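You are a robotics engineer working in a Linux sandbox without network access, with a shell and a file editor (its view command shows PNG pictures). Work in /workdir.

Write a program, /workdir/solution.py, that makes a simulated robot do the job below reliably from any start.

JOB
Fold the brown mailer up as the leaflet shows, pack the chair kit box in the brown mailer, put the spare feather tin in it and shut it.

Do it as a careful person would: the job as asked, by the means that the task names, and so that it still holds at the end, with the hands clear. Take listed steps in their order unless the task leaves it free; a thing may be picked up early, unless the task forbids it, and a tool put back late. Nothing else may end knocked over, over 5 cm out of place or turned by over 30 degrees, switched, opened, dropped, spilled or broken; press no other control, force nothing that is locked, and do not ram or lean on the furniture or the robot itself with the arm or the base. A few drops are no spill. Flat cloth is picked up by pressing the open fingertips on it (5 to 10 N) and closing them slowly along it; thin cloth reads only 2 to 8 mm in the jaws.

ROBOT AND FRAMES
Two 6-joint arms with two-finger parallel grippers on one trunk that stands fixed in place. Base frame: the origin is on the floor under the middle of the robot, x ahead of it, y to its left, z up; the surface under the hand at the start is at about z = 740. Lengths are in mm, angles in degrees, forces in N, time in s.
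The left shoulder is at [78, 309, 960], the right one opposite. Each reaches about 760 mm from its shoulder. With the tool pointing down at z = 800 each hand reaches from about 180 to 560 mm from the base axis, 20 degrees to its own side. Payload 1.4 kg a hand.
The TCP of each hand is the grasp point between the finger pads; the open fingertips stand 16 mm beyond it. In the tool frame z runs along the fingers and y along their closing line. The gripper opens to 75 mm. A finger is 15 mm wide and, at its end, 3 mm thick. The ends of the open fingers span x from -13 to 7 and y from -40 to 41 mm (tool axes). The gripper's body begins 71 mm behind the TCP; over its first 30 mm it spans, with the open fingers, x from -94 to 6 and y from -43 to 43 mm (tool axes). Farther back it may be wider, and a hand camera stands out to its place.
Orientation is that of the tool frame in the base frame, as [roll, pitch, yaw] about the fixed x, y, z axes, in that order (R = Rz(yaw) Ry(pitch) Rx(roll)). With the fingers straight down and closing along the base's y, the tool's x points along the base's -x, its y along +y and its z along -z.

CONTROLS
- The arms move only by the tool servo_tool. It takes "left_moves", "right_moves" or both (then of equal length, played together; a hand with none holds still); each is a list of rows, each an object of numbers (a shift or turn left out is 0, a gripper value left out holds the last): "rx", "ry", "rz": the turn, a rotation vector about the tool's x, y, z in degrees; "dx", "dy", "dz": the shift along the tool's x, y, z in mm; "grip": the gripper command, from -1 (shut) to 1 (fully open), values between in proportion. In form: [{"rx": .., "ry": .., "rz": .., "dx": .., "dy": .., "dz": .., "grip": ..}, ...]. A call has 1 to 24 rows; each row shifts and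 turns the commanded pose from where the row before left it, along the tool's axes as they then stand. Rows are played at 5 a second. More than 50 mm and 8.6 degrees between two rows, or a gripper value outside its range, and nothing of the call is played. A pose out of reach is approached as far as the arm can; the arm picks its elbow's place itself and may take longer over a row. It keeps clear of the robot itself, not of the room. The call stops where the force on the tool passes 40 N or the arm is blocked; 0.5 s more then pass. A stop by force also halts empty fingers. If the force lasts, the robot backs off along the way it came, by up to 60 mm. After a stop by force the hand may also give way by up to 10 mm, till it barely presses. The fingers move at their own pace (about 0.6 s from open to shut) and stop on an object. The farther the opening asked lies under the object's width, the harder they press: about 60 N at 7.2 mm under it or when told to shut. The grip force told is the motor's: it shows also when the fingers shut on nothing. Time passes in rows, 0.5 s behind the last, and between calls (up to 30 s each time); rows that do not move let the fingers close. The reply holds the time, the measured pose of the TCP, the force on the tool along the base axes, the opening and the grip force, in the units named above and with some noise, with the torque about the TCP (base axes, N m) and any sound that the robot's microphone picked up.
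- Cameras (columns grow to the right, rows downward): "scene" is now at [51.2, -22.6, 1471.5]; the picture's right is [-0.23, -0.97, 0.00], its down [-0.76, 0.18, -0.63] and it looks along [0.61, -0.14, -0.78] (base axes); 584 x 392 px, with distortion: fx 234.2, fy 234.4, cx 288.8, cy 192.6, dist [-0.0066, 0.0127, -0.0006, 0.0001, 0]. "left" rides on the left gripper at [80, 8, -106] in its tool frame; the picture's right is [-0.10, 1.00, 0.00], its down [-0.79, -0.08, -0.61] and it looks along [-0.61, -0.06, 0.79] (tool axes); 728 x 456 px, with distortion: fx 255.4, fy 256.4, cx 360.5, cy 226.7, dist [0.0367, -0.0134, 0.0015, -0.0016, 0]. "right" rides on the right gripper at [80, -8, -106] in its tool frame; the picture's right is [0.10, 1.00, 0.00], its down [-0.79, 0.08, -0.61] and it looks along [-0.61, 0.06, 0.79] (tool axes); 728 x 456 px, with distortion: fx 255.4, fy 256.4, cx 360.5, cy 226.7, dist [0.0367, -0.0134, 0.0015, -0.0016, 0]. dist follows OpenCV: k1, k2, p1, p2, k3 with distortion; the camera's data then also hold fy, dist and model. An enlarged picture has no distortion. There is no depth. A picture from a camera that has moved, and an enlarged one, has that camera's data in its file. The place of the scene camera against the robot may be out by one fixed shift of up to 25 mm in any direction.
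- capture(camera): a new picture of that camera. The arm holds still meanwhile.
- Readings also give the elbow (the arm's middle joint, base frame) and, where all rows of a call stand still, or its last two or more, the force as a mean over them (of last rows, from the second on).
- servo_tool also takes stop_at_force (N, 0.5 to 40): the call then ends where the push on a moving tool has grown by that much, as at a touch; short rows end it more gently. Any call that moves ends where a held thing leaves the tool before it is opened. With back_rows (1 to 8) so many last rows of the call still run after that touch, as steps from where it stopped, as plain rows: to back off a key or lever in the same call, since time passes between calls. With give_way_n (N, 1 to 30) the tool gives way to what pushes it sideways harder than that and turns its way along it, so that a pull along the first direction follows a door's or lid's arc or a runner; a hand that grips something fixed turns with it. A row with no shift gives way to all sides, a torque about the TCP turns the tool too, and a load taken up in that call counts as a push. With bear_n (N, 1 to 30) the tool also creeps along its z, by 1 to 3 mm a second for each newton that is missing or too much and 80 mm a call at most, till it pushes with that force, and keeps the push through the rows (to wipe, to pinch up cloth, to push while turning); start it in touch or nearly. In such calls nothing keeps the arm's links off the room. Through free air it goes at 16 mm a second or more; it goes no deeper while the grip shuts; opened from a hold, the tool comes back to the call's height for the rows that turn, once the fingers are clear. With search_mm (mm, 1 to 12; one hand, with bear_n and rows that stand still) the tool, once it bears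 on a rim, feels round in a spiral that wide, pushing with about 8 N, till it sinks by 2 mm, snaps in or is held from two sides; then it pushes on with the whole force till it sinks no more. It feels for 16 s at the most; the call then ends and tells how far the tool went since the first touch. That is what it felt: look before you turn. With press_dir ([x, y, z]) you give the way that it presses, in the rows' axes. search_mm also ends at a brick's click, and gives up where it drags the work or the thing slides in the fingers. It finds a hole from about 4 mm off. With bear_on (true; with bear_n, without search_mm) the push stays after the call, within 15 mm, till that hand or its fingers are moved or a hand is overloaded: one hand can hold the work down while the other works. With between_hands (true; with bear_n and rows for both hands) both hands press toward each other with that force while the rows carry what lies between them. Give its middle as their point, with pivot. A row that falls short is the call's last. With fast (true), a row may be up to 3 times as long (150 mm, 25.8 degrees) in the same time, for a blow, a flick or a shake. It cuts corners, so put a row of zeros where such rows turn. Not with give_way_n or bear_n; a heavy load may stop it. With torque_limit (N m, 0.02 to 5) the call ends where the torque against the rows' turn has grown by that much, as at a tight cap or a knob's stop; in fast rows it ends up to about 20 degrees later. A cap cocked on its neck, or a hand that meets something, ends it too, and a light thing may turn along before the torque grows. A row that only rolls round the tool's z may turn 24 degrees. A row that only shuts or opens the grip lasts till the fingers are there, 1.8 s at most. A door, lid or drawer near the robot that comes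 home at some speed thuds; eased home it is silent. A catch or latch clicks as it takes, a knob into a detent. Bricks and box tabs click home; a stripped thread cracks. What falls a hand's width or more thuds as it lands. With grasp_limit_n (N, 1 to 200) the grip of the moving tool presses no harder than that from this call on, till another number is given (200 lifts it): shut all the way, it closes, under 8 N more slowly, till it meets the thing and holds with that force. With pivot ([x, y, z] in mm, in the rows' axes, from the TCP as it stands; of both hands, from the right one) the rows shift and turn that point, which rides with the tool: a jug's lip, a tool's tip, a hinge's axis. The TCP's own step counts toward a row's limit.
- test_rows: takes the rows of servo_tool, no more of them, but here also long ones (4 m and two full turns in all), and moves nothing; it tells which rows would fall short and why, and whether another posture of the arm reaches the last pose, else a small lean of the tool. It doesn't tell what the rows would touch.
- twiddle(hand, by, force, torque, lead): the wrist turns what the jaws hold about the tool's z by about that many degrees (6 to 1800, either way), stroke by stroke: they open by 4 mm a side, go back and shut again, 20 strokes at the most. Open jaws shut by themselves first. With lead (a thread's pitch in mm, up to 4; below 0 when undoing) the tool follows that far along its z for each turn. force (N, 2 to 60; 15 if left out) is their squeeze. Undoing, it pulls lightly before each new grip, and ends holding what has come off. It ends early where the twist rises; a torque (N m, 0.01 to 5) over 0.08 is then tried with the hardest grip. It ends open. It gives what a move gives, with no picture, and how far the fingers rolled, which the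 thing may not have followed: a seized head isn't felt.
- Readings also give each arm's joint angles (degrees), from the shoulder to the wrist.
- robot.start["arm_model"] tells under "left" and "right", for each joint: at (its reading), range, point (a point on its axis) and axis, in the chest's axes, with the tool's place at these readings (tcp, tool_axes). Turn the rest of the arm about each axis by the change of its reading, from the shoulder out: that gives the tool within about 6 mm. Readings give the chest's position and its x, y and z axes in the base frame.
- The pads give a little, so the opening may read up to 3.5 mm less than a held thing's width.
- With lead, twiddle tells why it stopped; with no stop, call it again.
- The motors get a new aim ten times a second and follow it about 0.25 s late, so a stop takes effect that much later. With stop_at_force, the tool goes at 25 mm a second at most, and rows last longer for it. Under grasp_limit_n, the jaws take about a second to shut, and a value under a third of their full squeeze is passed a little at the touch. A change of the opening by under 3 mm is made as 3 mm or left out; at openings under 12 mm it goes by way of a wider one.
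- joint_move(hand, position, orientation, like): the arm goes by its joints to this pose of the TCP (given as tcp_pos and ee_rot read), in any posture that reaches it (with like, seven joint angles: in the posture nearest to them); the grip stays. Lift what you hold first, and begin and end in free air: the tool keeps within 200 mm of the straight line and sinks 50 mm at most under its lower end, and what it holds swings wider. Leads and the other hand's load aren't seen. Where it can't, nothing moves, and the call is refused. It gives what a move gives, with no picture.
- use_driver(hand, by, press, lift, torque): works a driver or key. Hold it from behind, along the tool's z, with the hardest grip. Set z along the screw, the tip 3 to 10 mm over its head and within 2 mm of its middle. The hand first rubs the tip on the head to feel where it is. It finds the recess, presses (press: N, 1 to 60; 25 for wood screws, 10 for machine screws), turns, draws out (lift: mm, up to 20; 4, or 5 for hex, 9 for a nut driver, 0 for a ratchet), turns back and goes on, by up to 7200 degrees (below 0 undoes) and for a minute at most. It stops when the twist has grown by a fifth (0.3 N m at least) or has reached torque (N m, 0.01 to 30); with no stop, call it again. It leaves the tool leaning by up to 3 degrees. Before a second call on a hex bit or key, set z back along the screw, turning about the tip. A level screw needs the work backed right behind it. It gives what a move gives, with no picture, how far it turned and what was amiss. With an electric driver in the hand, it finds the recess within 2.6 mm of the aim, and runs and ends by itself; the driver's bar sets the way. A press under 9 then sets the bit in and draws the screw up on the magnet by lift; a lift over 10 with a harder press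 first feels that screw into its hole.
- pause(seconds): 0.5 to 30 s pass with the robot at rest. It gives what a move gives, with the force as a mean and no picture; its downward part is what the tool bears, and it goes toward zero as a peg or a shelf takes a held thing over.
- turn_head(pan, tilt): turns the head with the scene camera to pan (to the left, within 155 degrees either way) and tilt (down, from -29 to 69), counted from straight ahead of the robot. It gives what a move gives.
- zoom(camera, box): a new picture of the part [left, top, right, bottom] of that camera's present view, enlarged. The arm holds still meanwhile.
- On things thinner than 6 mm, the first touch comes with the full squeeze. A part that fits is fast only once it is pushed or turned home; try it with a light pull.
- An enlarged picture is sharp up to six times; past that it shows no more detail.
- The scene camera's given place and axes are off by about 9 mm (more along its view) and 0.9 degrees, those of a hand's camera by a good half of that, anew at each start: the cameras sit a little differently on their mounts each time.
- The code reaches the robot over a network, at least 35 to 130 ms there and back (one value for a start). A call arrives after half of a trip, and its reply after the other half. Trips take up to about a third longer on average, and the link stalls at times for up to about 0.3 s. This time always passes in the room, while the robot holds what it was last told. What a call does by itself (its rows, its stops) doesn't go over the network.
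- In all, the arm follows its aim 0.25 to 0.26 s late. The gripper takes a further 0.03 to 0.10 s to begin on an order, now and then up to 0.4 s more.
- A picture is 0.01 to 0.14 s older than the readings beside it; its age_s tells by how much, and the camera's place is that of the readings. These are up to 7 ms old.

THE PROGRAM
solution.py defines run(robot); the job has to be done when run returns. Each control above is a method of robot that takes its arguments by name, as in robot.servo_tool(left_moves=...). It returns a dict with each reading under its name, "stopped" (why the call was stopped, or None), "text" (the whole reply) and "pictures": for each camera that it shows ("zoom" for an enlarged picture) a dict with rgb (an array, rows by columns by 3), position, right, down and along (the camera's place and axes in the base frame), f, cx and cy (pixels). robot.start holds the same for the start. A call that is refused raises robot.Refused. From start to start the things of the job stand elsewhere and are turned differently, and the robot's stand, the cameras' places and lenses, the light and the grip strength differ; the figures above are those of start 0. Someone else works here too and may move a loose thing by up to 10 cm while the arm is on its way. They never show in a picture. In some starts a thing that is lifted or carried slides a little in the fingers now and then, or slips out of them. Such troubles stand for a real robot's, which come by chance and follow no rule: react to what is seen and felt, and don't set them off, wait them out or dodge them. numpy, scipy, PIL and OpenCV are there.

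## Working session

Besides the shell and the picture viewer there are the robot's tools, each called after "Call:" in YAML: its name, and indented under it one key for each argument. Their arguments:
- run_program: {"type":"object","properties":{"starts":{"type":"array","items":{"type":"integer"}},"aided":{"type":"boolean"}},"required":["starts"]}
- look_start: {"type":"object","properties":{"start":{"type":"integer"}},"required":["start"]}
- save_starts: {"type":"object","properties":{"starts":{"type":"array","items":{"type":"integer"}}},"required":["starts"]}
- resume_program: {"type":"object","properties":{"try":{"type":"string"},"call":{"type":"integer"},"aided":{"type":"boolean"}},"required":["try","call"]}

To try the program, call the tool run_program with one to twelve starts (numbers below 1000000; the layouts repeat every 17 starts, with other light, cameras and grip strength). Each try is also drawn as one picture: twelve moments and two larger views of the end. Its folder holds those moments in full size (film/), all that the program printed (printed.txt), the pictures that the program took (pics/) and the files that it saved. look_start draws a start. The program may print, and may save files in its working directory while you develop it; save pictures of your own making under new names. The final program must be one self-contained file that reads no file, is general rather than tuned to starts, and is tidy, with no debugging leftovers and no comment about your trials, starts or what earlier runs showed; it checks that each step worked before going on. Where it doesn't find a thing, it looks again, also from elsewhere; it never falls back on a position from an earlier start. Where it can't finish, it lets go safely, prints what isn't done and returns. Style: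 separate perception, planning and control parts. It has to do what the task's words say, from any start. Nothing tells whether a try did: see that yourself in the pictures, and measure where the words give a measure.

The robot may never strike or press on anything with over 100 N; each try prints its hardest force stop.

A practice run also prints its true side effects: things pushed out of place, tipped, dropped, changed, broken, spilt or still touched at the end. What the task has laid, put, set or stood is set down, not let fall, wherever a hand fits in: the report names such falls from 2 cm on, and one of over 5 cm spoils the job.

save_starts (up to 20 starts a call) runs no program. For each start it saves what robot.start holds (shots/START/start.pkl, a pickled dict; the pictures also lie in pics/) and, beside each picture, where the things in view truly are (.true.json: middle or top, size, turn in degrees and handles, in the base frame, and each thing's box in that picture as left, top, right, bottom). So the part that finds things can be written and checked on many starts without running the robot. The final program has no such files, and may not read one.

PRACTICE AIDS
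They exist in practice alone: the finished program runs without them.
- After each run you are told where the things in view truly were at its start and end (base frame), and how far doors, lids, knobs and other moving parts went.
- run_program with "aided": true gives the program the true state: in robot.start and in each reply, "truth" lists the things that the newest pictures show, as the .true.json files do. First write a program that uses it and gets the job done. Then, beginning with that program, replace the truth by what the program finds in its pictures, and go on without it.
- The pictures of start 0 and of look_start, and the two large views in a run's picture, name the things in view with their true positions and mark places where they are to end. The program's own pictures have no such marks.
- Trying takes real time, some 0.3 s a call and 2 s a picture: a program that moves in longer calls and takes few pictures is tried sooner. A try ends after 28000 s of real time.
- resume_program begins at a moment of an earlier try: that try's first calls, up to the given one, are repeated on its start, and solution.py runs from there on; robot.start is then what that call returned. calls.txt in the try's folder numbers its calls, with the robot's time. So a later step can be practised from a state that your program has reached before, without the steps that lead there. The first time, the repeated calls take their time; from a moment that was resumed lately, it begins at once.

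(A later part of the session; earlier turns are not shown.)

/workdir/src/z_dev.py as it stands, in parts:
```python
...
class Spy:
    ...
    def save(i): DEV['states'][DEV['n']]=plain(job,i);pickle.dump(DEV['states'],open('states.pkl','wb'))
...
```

View /workdir/work/m1.png

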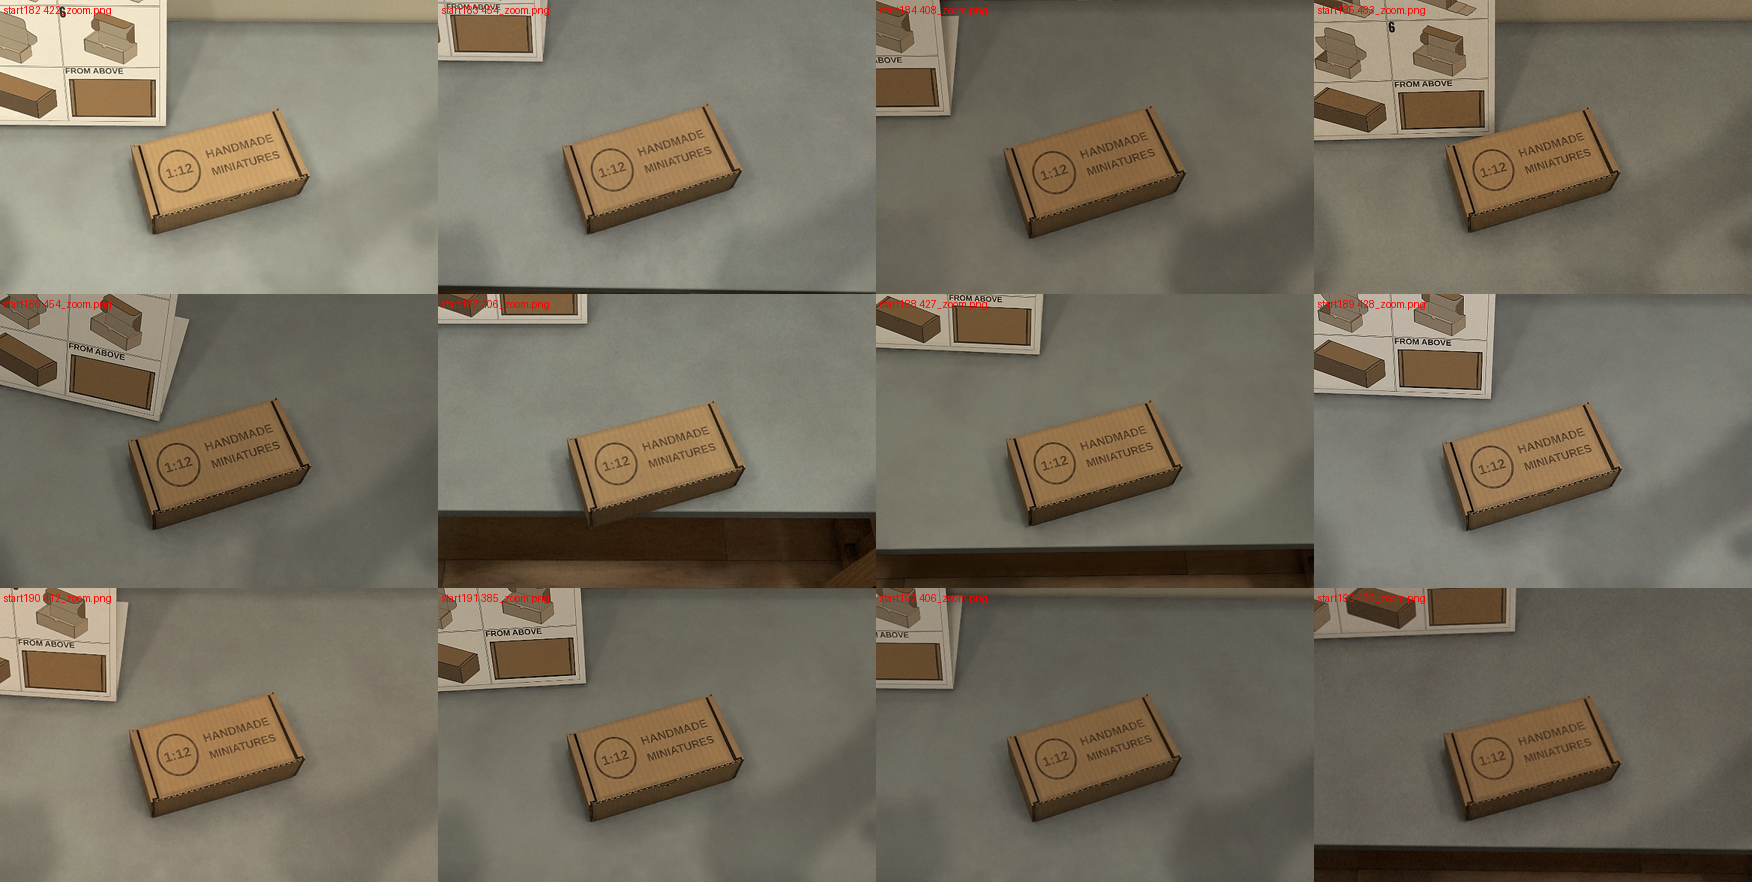

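View /workdir/runs/135_start187/film.png

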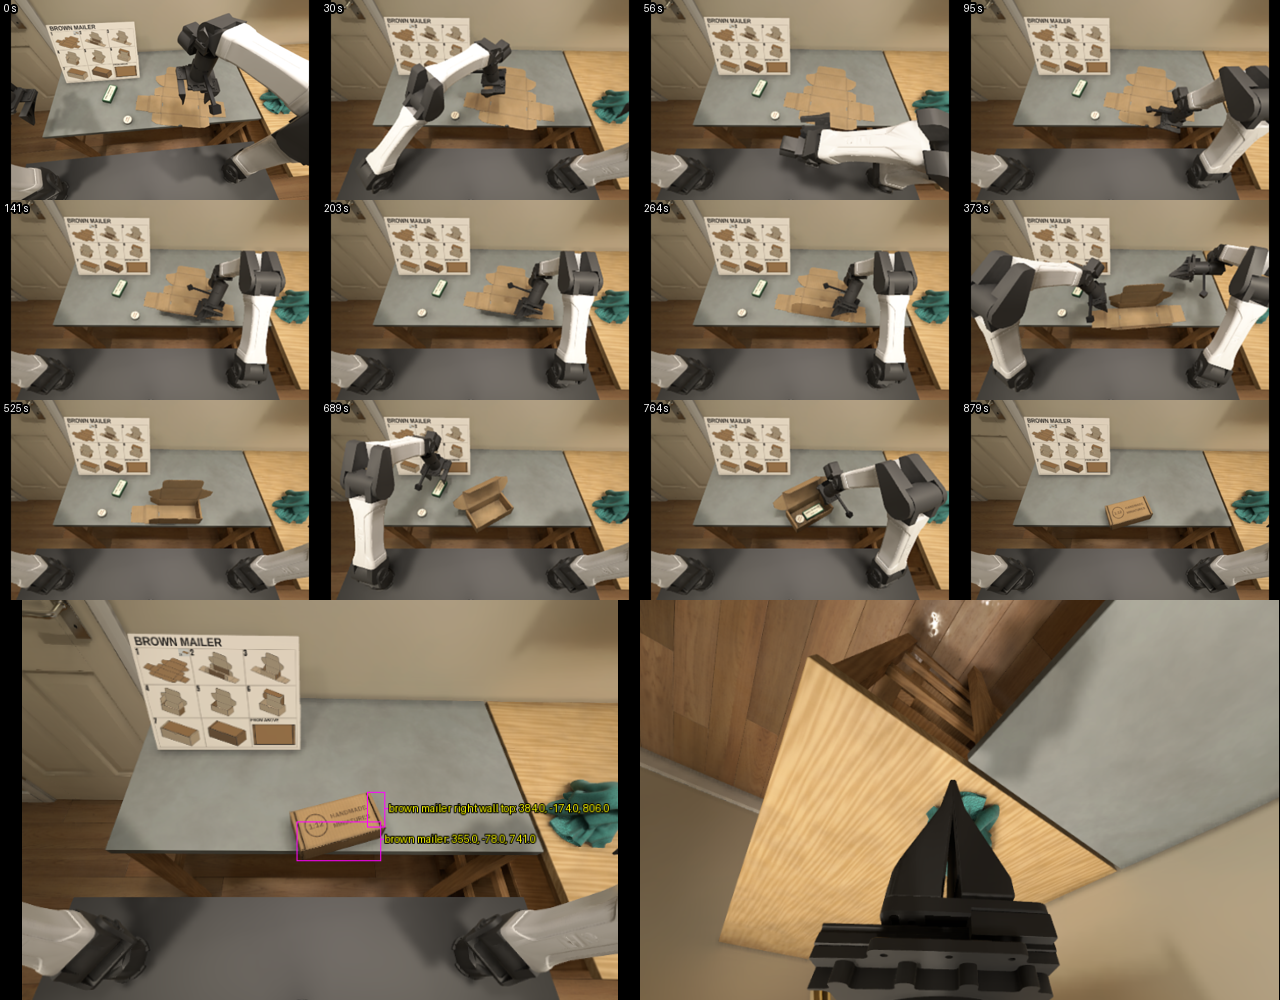

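View /workdir/runs/135_start184/film.png

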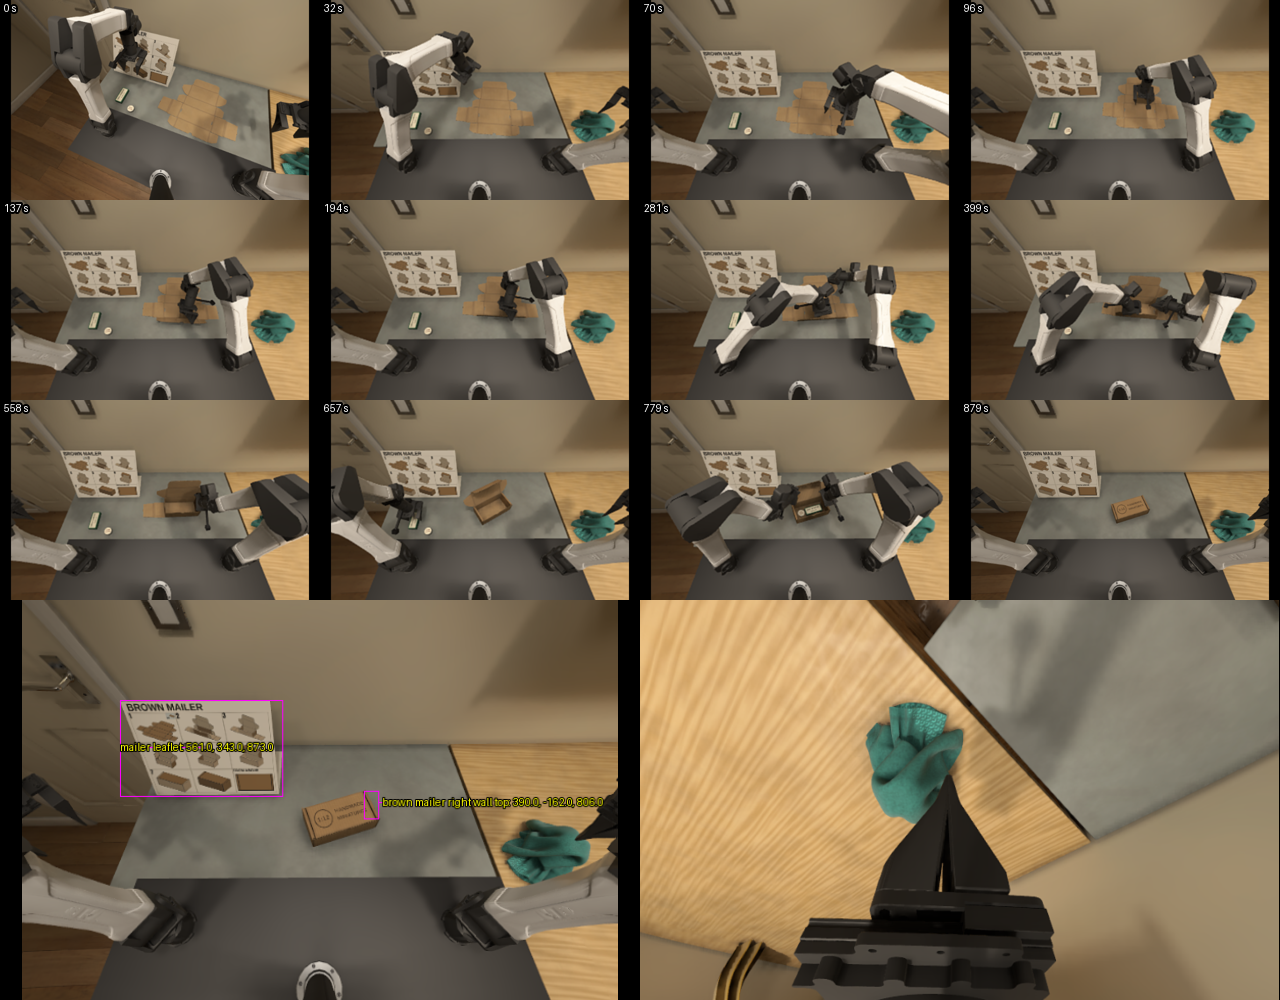

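```bash
cd /workdir; cat src/e_job.py
```

```text
# ======================================================================================
# The job
# ======================================================================================

# A step's done is asked strictly while it has tries left, and leniently after that. Its outcomes are the hinge
# angles that it may leave behind when it is broken off.
Step = namedtuple('Step', 'title action done tries outcomes', defaults=((),))
SHUT = {'back': 91.2, 'lid': 91.5, 'tuck': 88}
LID_OUTCOMES = [SHUT, {'lid': 75, 'tuck': 65}, {'lid': 53, 'tuck': 62}, {'lid': 24, 'tuck': 70}, {'lid': -8, 'tuck': 72}]


def half_rolled(s):
    return {(part, s): 52 for part in SIDE_PARTS}


class Job:
    def __init__(self, robot):
        self.rig = Rig(robot)
        self.eyes = Eyes(robot, self.rig)
        self.hands, self.tries, self.under_way = None, Counter(), None
        self.stalled, self.clicks_before, self.laid = False, {}, set()

    def angle(self, name):
        return self.eyes.angles.get(name, 0)

    def is_shut(self, lenient):
        """A lid whose tuck flap has missed the box springs back much farther than this."""
        return self.angle('lid') > 82 - 3 * lenient

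    def is_lid_lowered(self):
        """Then neither the walls nor what is under the lid can be got at any more."""
        return self.tries['shut the lid'] > 0 and self.angle('lid') > 5

    def is_packed(self, name, lenient):
        packed = self.eyes.packed
        return name in packed and (lenient or name in self.laid and abs(packed[name][1] - slot_for(name, packed)[1]) < 4)

    def has_clicked(self, s):
        return self.rig.clicks > self.clicks_before.get(s, np.inf)

    def steps(self):
        def hinge(title, action, name, angle, tries, overtaken=self.is_lid_lowered):
            outcomes = [{name: share * angle} for share in (0.35, 0.7, 1.15)] + [RAISED_BACK] * (name == 'back')
            return Step(title, action, lambda lenient: self.angle(name) >= angle - 10 * lenient or overtaken(), tries, outcomes)
        steps = [Step(f'calibrate the {hand} hand', lambda hand=hand: self.hands.calibrate(hand),
                      lambda lenient, hand=hand: self.rig.calibrations[hand].fitted, 3) for hand in SIDE]
        steps += [hinge('fold the front wall up', self.fold_front_wall, 'front', 58, 20, lambda: self.angle('back') > 20),
                  hinge('fold the back wall up', self.fold_back_wall, 'back', 78, 5, lambda: self.angle(('front ear', -1)) > 40)]
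        for side in ('right', 'left'):
            s = SIDE[side]
            steps += [hinge(f'fold the {side} {ear} in', partial(self.fold_ear, (ear, s)), (ear, s), 72, 5)
                      for ear in ('front ear', 'back ear')]
            steps += [Step(f'lock the {side} wall', partial(self.fold_side, s),
                           lambda lenient, s=s: is_locked(self.eyes.angles, s) and (lenient or self.has_clicked(s)),
                           5, [locked_side(s), half_rolled(s)])]
        steps += [hinge('crease the tuck flap', self.fold_tuck, 'tuck', 52, 4)]
        steps += [Step(f'pack the {name}', partial(self.pack, name), partial(self.is_packed, name), 5) for name in ('kit', 'tin')]
        steps += [hinge(f'fold the {side} wing in', partial(self.fold_wing, s), ('wing', s), 90, 4) for side, s in SIDE.items()]
        return steps + [Step('shut the lid', self.shut_lid, self.is_shut, 5, LID_OUTCOMES)]

    def todo(self):
        return [step for step in self.steps()
                if step.title == self.under_way or not step.done(self.tries[step.title] >= step.tries)]

    def attempt(self, step):
        """The step stays under way, and so counts as not done, until a look has shown what came of it."""
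        self.tries[step.title] += 1
        self.under_way = step.title
        try:
            step.action()
        except (Trouble, self.rig.robot.Refused) as trouble:
            print(f'Trouble in the step "{step.title}": {trouble}')
            if isinstance(trouble, TooNear):
                self.hands.planner.shy_from_body()
            self.hands.recover(step.outcomes)
        self.under_way = None

    def work(self):
        """Always takes on the first step that is not, or no longer, done."""
        while (todo := self.todo()) and self.tries[todo[0].title] < todo[0].tries:
            self.attempt(todo[0])

    def survey(self):
        for hand in SIDE:
            self.rig.stow(hand)
        for pan, tilt in ((0, 60), (-8, 55), (8, 64), (-25, 55), (20, 50)):
            with suppress(Trouble):
                self.eyes.survey(pan, tilt)
                self.hands = Hands(self.rig, self.eyes)
                return
        raise Trouble('the mailer, the leaflet, the kit box and the tin were not all found')

    # ------------------------------------------------------------ the walls

    def fold_front_wall(self):
        stance = self.hands.place_blank()
        before = self.angle('front')
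        bend = self.crack_front_wall(stance) if before < 13 + 12 * self.stalled else self.roll_front_wall(stance)
        self.eyes.angles['front'] = 0.55 * bend
        if bend > 100:
            self.hands.park(stance.hand)
        self.eyes.look({'front': 22}, [{}, {'front': before}])
        self.hands.planner.slipped[stance.manner] += self.angle('front') < max(before + 2, 13)
        self.stalled = self.angle('front') < before + 2 and not self.stalled

    def crack_front_wall(self, stance):
        hand, stand = stance.hand, crack_stand(stance)
        self.hands.approach(hand, shifted(stand, 40 * Z))
        for lean, seconds in ((22, 0.5), (stance.lean, 3)):
            self.hands.move(hand, touch_down(stand), 7)
            self.rig.grip(hand, WALL + np.repeat([1.8, -1.4, -4.6], 2), grasp_limit_n=28)
            keys = crack_keys(stance, self.rig.grip(hand, [0] * 2, grasp_limit_n=10), lean)
            self.hands.move(hand, keys, 8, 3, pinching=True)
            self.rig.pause(seconds)
            self.rig.grip(hand, [stand.width] * 2)
            self.hands.move(hand, [shifted(stand, 8 * Z)])
        self.hands.move(hand, [shifted(stand, 70 * Z)], 25)
        return stance.lean + 4

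    def roll_front_wall(self, stance):
        hand, (stand, stroke) = stance.hand, fold_keys(stance, self.angle('front'))
        self.hands.approach(hand, shifted(stand, 70 * Z))
        self.hands.move(hand, touch_down(stand), 8, grasp_limit_n=10)
        self.hands.move(hand, [stand] + stroke[:2], 6, 2.5, pinching=True)
        self.hands.move(hand, stroke[1:], 8, 4.5, pinching=True)
        self.rig.pause(4)
        free = opened(stroke[-1], 75)
        self.hands.move(hand, [stroke[-1], free._replace(force=-6 * Z), shifted(free, 3 * Z), shifted(free, 55 * Z),
                               shifted(opened(stand, 75), 85 * Z)], 18, pinching=True)
        return stroke[-1].card['front']

    def press_on(self, key):
        self.hands.go_to('left', shifted(key, 45 * Z))
        self.hands.move('left', touch_down(key), 9)

    def lift_off(self, key):
        self.hands.move('left', [shifted(key, -3 * Z), shifted(key, 5 * Z), shifted(key, 85 * Z)], 16)

    def lever_under_lid(self):
        """The left hand tilts the blank by its front wall, so that the right one can get under the lid and raise it."""
        hands, entry = self.hands, rod_entry()
        hands.approach('right', entry[0])
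        hands.move_hold([LIFT_CLAMP.key, LIFTED], 14, 4)
        hands.move('right', entry, 15)
        hands.move_hold([shifted(LIFT_CLAMP.key, vec(-3, 0, 3))], 12, 4)
        hands.let_go()
        self.eyes.look({'back': 10, 'front': 15}, [{'back': 4}], 20, hidden=True)
        self.press_on(BASE_HOLD)
        hands.move('right', [rod_key(*row) for row in ROD[:5]] + [rod_at(91)], 16)
        self.rig.pause(4)
        hands.move('right', [rod_at(angle) for angle in (80, 65, 50, 30)], 20)
        self.lift_off(BASE_HOLD)
        self.eyes.look({'back': 12, 'front': 10}, [{'back': 44}, {'back': 0}], 30)
        if self.angle('back') < 20:
            raise Trouble('the finger missed the lid')

    def fold_back_wall(self):
        hands = self.hands
        hands.prepare(STAGES['back'])
        if self.angle('back') < 25:
            self.lever_under_lid()
        else:
            hands.let_go()
            behind = rod_at(max(self.angle('back') - 15, 20))
            hands.approach('right', drawn_back(behind, 90))
            hands.move('right', [behind], 15)
        self.press_on(FLAP_HOLD)
        hands.move('right', [rod_key(*row) for row in ROD if row[0] > self.angle('back')], 14)
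        hands.move('right', overbend_keys(), 8)
        self.rig.pause(7)
        hands.move('right', overbend_keys(((160, 66, 0), (140, 85, 0))) + [rod_at(angle) for angle in (120, 108, 95, 80, 72)]
                   + [drawn_back(rod_at(72), 90)], 22)
        self.lift_off(FLAP_HOLD)
        self.eyes.angles.update(RAISED_BACK)
        hands.park('left', 'right')
        self.eyes.look({}, [{'front': 60}, {'front': 30}, {'back': 55}], 20, spring=18)

    def fold_ear(self, name):
        hands, hand = self.hands, STAGES[name].hand
        hands.prepare(STAGES[name])
        stroke = ear_keys(name, self.eyes.angles)
        hands.approach(hand, drawn_back(stroke[0], 30))
        hands.move(hand, stroke, 10)
        self.rig.pause(5)
        back = [eased(key) for key in ear_keys(name, {**self.eyes.angles, name: 50})[-2:0:-1]]
        hands.move(hand, back + [drawn_back(back[-1], 70)], 15)
        self.eyes.angles[name] = 86
        hands.park(hand)
        self.eyes.look({name: 25}, [{}, {name: 45}, {name: 0}])

    def set_back_wall_upright(self):
        keys = upright_keys(self.angle('back'))
        self.hands.approach('right', drawn_back(keys[0], 30))
        self.hands.move('right', keys, 6)
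        self.rig.pause(1)
        behind = upright_keys(96)[0]
        self.hands.move('right', [behind, drawn_back(behind, 45)])
        self.eyes.look({}, [{'back': 92}, {}])

    def roll_side_flap(self, s):
        hands, stage, entry = self.hands, STAGES['inner', s], flap_entry(s)
        if s < 0 and self.angle('back') < 87:
            self.set_back_wall_upright()
        hands.approach(stage.hand, entry[0])
        hands.move_hold([flap_lift(stage.clamp, s)], 5, 1)
        hands.move(stage.hand, entry, 9)
        hands.move_hold([stage.clamp.key, pinned(stage.clamp.key)], 4)
        self.eyes.look({('outer', s): 8})
        self.clicks_before[s] = self.rig.clicks
        hands.move(stage.hand, roll_keys(s), 9, pinching=True, grasp_limit_n=15)

    def press_tab_home(self, hand, seats):
        self.hands.go_to(hand, shifted(seats[0], 25 * Z))
        for seat in seats:
            self.hands.move(hand, [shifted(seat, 25 * Z)] + touch_down(seat), 5)
            self.rig.pause(2)
            slipped_off = self.rig.tip(hand)[2] < TABLE_Z + WALL - 2
            self.hands.move(hand, [shifted(seat, 3 * Z), shifted(seat, 30 * Z)])
            if not slipped_off:
                return

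    def fold_side(self, s):
        hands, hand, (reach, _, off, clear) = self.hands, STAGES['inner', s].hand, lock_keys(s)
        hands.prepare(STAGES['inner', s])
        if is_locked(self.eyes.angles, s):
            reach[0] = opened(reach[0], 45)
            hands.approach(hand, shifted(reach[0], 60 * Z))
        else:
            self.roll_side_flap(s)
        for roll in (22, 28, 16):
            hands.move(hand, reach, 4, pinching=True, grasp_limit_n=60)
            self.rig.grip(hand, [0] * 3, pinching=True, grasp_limit_n=22)
            hands.move(hand, lock_keys(s, roll)[1], 8, 2, pinching=True)
            hands.move(hand, [off], 12, 4, pinching=True)
            if self.has_clicked(s):
                break
            reach = reach[-3:]
        hands.move(hand, [clear])
        if self.has_clicked(s):
            self.press_tab_home(hand, seat_keys(s))
        hands.park(hand)
        self.eyes.look({('wing', s): 20, **dict.fromkeys(half_rolled(s), 12)}, [locked_side(s), half_rolled(s), {}])

    # ------------------------------------------------------------ the goods and the lid

    def fold_tuck(self):
        hands = self.hands
        hands.prepare(STAGES['tuck'])
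        astride = opened(tuck_key(self.eyes.angles), 40)
        hands.approach('left', drawn_back(astride, 60))
        hands.move('left', [astride], 15)
        if self.rig.grip('left', [0] * 5, grasp_limit_n=30) < 1:
            raise Trouble('the fingers missed the tuck flap')
        hands.move('left', [key for key in tuck_keys() if key.card['tuck'] > self.angle('tuck')])
        self.rig.pause(4)
        back = tuck_keys(((-52, 110), (-35, 80)))
        hands.move('left', back)
        self.rig.grip('left', [45] * 3)
        hands.move('left', [drawn_back(opened(back[-1], 45), 70)], 20)
        self.eyes.look({'lid': 15, 'tuck': 22}, [{'lid': -24, 'tuck': 72}])

    def pack(self, name):
        hands, eyes = self.hands, self.eyes
        self.laid.discard(name)
        hands.prepare(STAGES['pack'], name)
        hands.stand_clear()
        ways = packing_ways(slot_for(name, eyes.packed), name in eyes.packed)
        try:
            hands.transfer(name, [(apply(on_table(eyes.spot), way), eyes.spot[2] - 90) for way in ways])
            self.laid.add(name)
        except NoWay:
            if name not in eyes.packed:
                hands.set_aside(name)

    def fold_wing(self, s):
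        hands, name = self.hands, ('wing', s)
        hand = STAGES[name].hand
        hands.prepare(STAGES[name])
        stroke = wing_keys(s, self.eyes.angles)
        hands.approach(hand, shifted(stroke[0], s * 38 * Y))
        hands.move(hand, stroke, 10)
        self.rig.pause(4)
        back = [eased(key) for key in wing_keys(s, {**self.eyes.angles, name: 70})[-2:0:-1]]
        hands.move(hand, back + [shifted(drawn_back(back[-1], 60), s * 20 * Y)], 15)
        self.eyes.look({name: 6, 'lid': 12, 'tuck': 10}, [{name: 101}, {name: 55}, {}])

    def shut_lid(self):
        hands, shape = self.hands, self.eyes.angles
        if not self.is_lid_lowered():
            hands.prepare(STAGES['lid'])
        elif hands.planner.margin(Stage('left', shut_keys(shape), [], shape), self.eyes.spot)[0] < -10:
            raise Trouble('the lid cannot be reached where the mailer is')
        stroke = shut_keys(self.eyes.angles)
        hands.approach('left', shifted(stroke[0], 35 * Z))
        hands.move('left', stroke, 7, 4, pinching=True, grasp_limit_n=15)
        self.rig.pause(4)
        hands.move('left', [shifted(stroke[-1], 5 * Z), shifted(stroke[-1], 70 * Z)], 10)
        self.eyes.angles.update(lid=SHUT['lid'], tuck=SHUT['tuck'])
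        hands.park('left')
        self.eyes.look({'lid': 15}, LID_OUTCOMES)


def run(robot):
    job = Job(robot)
    try:
        job.survey()
        job.work()
    except (Trouble, robot.Refused) as trouble:
        print('Giving up:', trouble)
    if job.hands:
        with suppress(Trouble, robot.Refused):
            job.hands.let_go()
            job.hands.park(*SIDE)
    todo = job.todo()
    print('Not done: ' + '; '.join(step.title for step in todo) if todo else 'The mailer is folded, packed and shut.')
```

```bash
cd /workdir; head -c 600 runs/135_start184/calls.txt; echo; grep -n -i "left the tool" runs/135_start184/calls.txt | cut -c1-300; cat runs/135_start184/printed.txt; grep -n "def transfer" -A75 src/d_move.py
```

```text
1 1.0 s servo_tool
2 3.0 s servo_tool
3 3.8 s servo_tool
4 5.8 s servo_tool
5 7.1 s turn_head
6 7.2 s capture
7 7.9 s zoom
8 9.2 s zoom
9 12.7 s servo_tool
10 12.8 s capture
11 14.6 s servo_tool
12 14.7 s capture
13 16.9 s servo_tool
14 17.0 s capture
15 19.4 s servo_tool
16 19.4 s capture
17 21.4 s servo_tool
18 21.5 s capture
19 23.4 s servo_tool
20 23.5 s capture
21 26.6 s servo_tool
22 26.8 s capture
23 29.1 s servo_tool
24 29.2 s capture
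25 32.1 s servo_tool
26 32.2 s capture
27 34.2 s servo_tool
28 34.3 s capture
29 36.0 s servo_tool
30 36.1 s capture
31 37.4 s servo_tool
32 37.5 s captu
Trouble in the step "pack the tin": the left hand was stopped: stopped in row 7 (left hand): the held thing left the tool; the commanded pose is now the measured one
The mailer is folded, packed and shut.
336:    def transfer(self, name, ends):
337-        """Takes a good to the best of these ends, sets it down there and looks where it has come to lie."""
338-        *way, last = self.pick_up(name, ends)
339-        try:
340-            self.rig.move('left', way + [shifted(last, 18 * Z)], 20)
341-        except Trouble:
342-            self.put_back(way)
343-            raise
344-        self.rig.move('left', [last], 4)
345-        self.rig.grip('left', [RELEASE] * 3)
346-        self.rig.move('left', [shifted(opened(last, RELEASE), rise) for rise in (35 * Z, self.way_out())], 15)
347-        self.eyes.room.goods[name] = vec(*last.p[:2], np.degrees(np.arctan2(*last.R[1::-1, 0])))
348-        self.stand_clear()
349-
350-    def set_aside(self, name):
351-        """The kit box needs the most room, so it goes first if it has to go at all."""
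352-        self.stand_clear()
353-        stage = STAGES['inner', 1]
354-        if 'kit' in self.planner.in_the_way(partial(self.planner.margin, stage, self.planner.best_spot(stage))):
355-            name = 'kit'
356-        self.transfer(name, [([point + 30 * Z, point - 2 * Z], None) for point in self.planner.parking_places(name)])
357-        self.planner.parked.add(name)
358-
359-    def recover(self, outcomes):
360-        """Frees both hands and looks at everything anew, with guesses at what came of the step."""
361-        for last in (False, False, True):
362-            self.free_hands()
363-            with suppress(Trouble):
364-                self.eyes.look({}, [{}, *outcomes], spring=40)
365-            with suppress(() if last else Trouble):
366-                self.park(*SIDE)
367-                self.eyes.look({}, [{}, *outcomes], spring=40)
368-                self.eyes.look_at_goods(list(self.eyes.room.goods))
369-                return
370-
371-    def free_hands(self):
372-        """The working hand first, then the one that holds."""
373-        holder = self.hold and self.hold.clamp.hand
374-        for hand in sorted(SIDE, key=lambda hand: hand == holder):
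375-            with suppress(Trouble):
376-                if hand == holder:
377-                    self.let_go()
378-                elif not self.parked(hand):
379-                    self.rig.back_off(hand)
380-        if self.hold:
381-            self.hold = None
382-            with suppress(Trouble):
383-                self.rig.back_off(holder)
```

```bash
cd /workdir; sed -n 255,336p src/d_move.py; sed -n 275,335p runs/135_start184/calls.txt | tr '\n' ';'; ls runs/135_start184/pics | grep png | tail -50 | tr '\n' ' '
```

```text
            if goods:
                self.set_aside(goods[0])
            elif clamp:
                self.take(clamp)
                self.park(OTHER[clamp.hand])
                self.carry(end)
                carried += end is best
            elif held == stage.clamp:
                return
            elif stage.clamp:
                self.take(stage.clamp)
            else:
                self.stand_clear()
        raise Trouble('the mailer could not be put in place')

    def place_blank(self):
        """Slides the flat blank under two fingertips till a hand can get at its front wall; gives the stance for that."""
        planner = self.planner
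        for tried in range(10):
            spot, shape = self.eyes.spot, self.eyes.angles
            stance, goal = planner.front_wall_place(spot, 5 - tried)
            goods = planner.in_the_way(lambda names: planner.margin(front_wall_stage(stance), goal, names))
            distance = norm(goal - spot)
            if distance > 0:
                way = (goal - spot) / distance
                end = spot + way * min(distance, 90)
                beyond = end + way * DRAG_LAG
                hand, key = planner.drag(shape, spot, beyond)
                goods += planner.in_the_way(lambda names: planner.leg_margin(hand, [key], shape, spot, beyond, names))
            if goods:
                self.set_aside(goods[0])
            elif distance == 0:
                self.park(OTHER[stance.hand])
                return stance
            else:
                self.park(OTHER[hand])
                self.approach(hand, shifted(key, 30 * Z))
                pull = [placed(key, at)._replace(force=key.force + 3 * way) for at in (self.eyes.spot, beyond)]
                lift = [placed(k, beyond) for k in (key, shifted(key, 3 * Z), shifted(key, 60 * Z))]
                self.rig.move(hand, [placed(k, self.eyes.spot) for k in touch_down(key)] + pull + lift, 9)
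                self.eyes.spot = end
                self.eyes.look(reach=40)
        raise Trouble('the blank could not be slid into place')

    # ------------------------------------------------------------ the goods

    def way_out(self):
        """Up from the mailer's floor to where the open hand is in front of the tuck flap's edge."""
        return rot(Z, self.eyes.spot[2]) @ (-20, 0, 85)

    def pick_up(self, name, ends):
        """Grasps a good with the left hand; gives the keys that take it on to the best of these ends.

        The hand's camera has the last word on where the good is, unless the scene camera finds it again where that missed it.
        """
        eyes = self.eyes
        point, yaw = eyes.good_place(name)
        opening, rise = (RELEASE + 2, self.way_out()) if name in eyes.packed else (75, 70 * Z)
        above, *keys = self.space('left', name).carry(name, point, yaw, opening, rise, ends)
        self.go('left', joint_aim(self.rig.calibrations['left'], opened(above, opening))[0], opening)
        seen = eyes.good_near(eyes.hand_view('left')[0], name, point, 14)
        if seen is None and norm(point - self.missed_at) < 5:
            seen = vec(*point[:2], yaw)
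        self.missed_at = point if seen is None else np.inf
        turned = 0 if seen is None or name == 'tin' else wrap(seen[2] - yaw, 180)
        if seen is None or abs(turned) > 12:
            raise Trouble(f'the {name} is not where it was')
        grasp, lift = (tipped(key, rot(Z, turned), point, (seen - point) * [1, 1, 0]) for key in keys[:2])
        self.rig.move('left', [shifted(opened(grasp, opening), 35 * Z), opened(grasp, opening)], 14)
        eyes.packed.pop(name, None)
        eyes.room.goods[name] = seen
        if abs(self.rig.grip('left', [0] * 6, grasp_limit_n=GRIP_FORCE[name]) - SIZES[name][1] + 1) > 4:
            raise Trouble(f'the {name} is not in the fingers')
        return [grasp, lift] + keys[2:]

    def put_back(self, way):
        """A good that is still in the fingers goes back the way it came, so that it is not let fall."""
        if self.rig.width('left') > TIN_SIZE[0] - 10:
            reached = np.argmin([norm(key.p - self.rig.tip('left')) for key in way])
            self.rig.move('left', way[reached::-1], 14)

    def transfer(self, name, ends):
275 671.2 s servo_tool;276 672.0 s servo_tool;277 673.4 s servo_tool;278 675.2 s servo_tool;279 677.0 s servo_tool;280 681.8 s servo_tool;281 683.2 s servo_tool;282 687.4 s servo_tool;283 687.5 s zoom;284 688.5 s zoom;285 697.1 s servo_tool;286 697.2 s capture;287 698.8 s servo_tool;288 702.6 s servo_tool;289 705.3 s servo_tool;290 708.1 s servo_tool;291 708.2 s zoom;292 710.7 s joint_move;293 715.1 s servo_tool;294 715.2 s zoom;295 716.9 s zoom;296 724.8 s servo_tool;297 724.9 s capture;298 726.5 s servo_tool;299 730.5 s servo_tool;300 735.9 s servo_tool;301 739.7 s servo_tool;302 741.1 s servo_tool;303 742.9 s servo_tool;304 744.8 s servo_tool;305 746.4 s servo_tool;306 750.6 s servo_tool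;307 750.7 s zoom;308 751.6 s zoom;309 753.2 s joint_move;310 756.1 s servo_tool;311 756.2 s zoom;312 761.1 s servo_tool;313 763.9 s servo_tool;314 765.3 s servo_tool;315 765.4 s zoom;316 769.2 s servo_tool;317 769.3 s zoom;318 773.7 s servo_tool;319 779.0 s servo_tool;320 783.5 s pause;321 786.6 s servo_tool;322 786.6 s zoom;323 792.8 s servo_tool;324 796.4 s servo_tool;325 797.5 s servo_tool;326 800.1 s servo_tool;327 800.2 s zoom;328 801.1 s zoom;329 805.2 s servo_tool;330 806.2 s servo_tool;331 806.3 s zoom;332 810.4 s servo_tool;333 813.5 s servo_tool;334 815.0 s servo_tool;335 815.1 s zoom;158_zoom.png 165_zoom.png 175_zoom.png 188_zoom.png 191_zoom.png 196_zoom.png 203_zoom.png 205_zoom.png 212_zoom.png 217_zoom.png 223_zoom.png 240_zoom.png 243_zoom.png 248_zoom.png 249_zoom.png 251_zoom.png 256_zoom.png 262_zoom.png 265_zoom.png 273_zoom.png 276_zoom.png 281_zoom.png 298_zoom.png 308_zoom.png 311_zoom.png 315_zoom.png 316_zoom.png 318_left.png 331_zoom.png 332_zoom.png 335_left.png 340_zoom.png 343_zoom.png 344_zoom.png 346_left.png 357_zoom.png 358_zoom.png 361_zoom.png 365_zoom.png 367_zoom.png 373_zoom.png 378_zoom.png 379_zoom.png 382_zoom.png 386_zoom.png 392_zoom.png 397_zoom.png 398_zoom.png 400_zoom.png 408_zoom.png 
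```

```bash
cd /workdir; python - <<'P'
from PIL import Image, ImageDraw
fs=[('184',f) for f in ('335_left','344_zoom','346_left','358_zoom')]
o=Image.new('RGB',(560*2,370*2))
for i,(s,f) in enumerate(fs):
    im=Image.open(f'runs/135_start{s}/pics/{f}.png').convert('RGB').resize((560,370));ImageDraw.Draw(im).text((4,4),s+' '+f,fill=(255,0,0));o.paste(im,(560*(i%2),370*(i//2)))
o.save('work/m2.png')
P
ls runs/135_start185/pics | grep png | tail -28 | tr '\n' ' '
```

```text
385_zoom.png 386_zoom.png 388_left.png 399_zoom.png 400_zoom.png 403_left.png 405_zoom.png 407_zoom.png 408_zoom.png 410_left.png 418_zoom.png 419_zoom.png 421_left.png 432_zoom.png 433_zoom.png 435_zoom.png 439_zoom.png 441_zoom.png 448_zoom.png 454_zoom.png 455_zoom.png 458_zoom.png 462_zoom.png 468_zoom.png 473_zoom.png 474_zoom.png 476_zoom.png 483_zoom.png 
```

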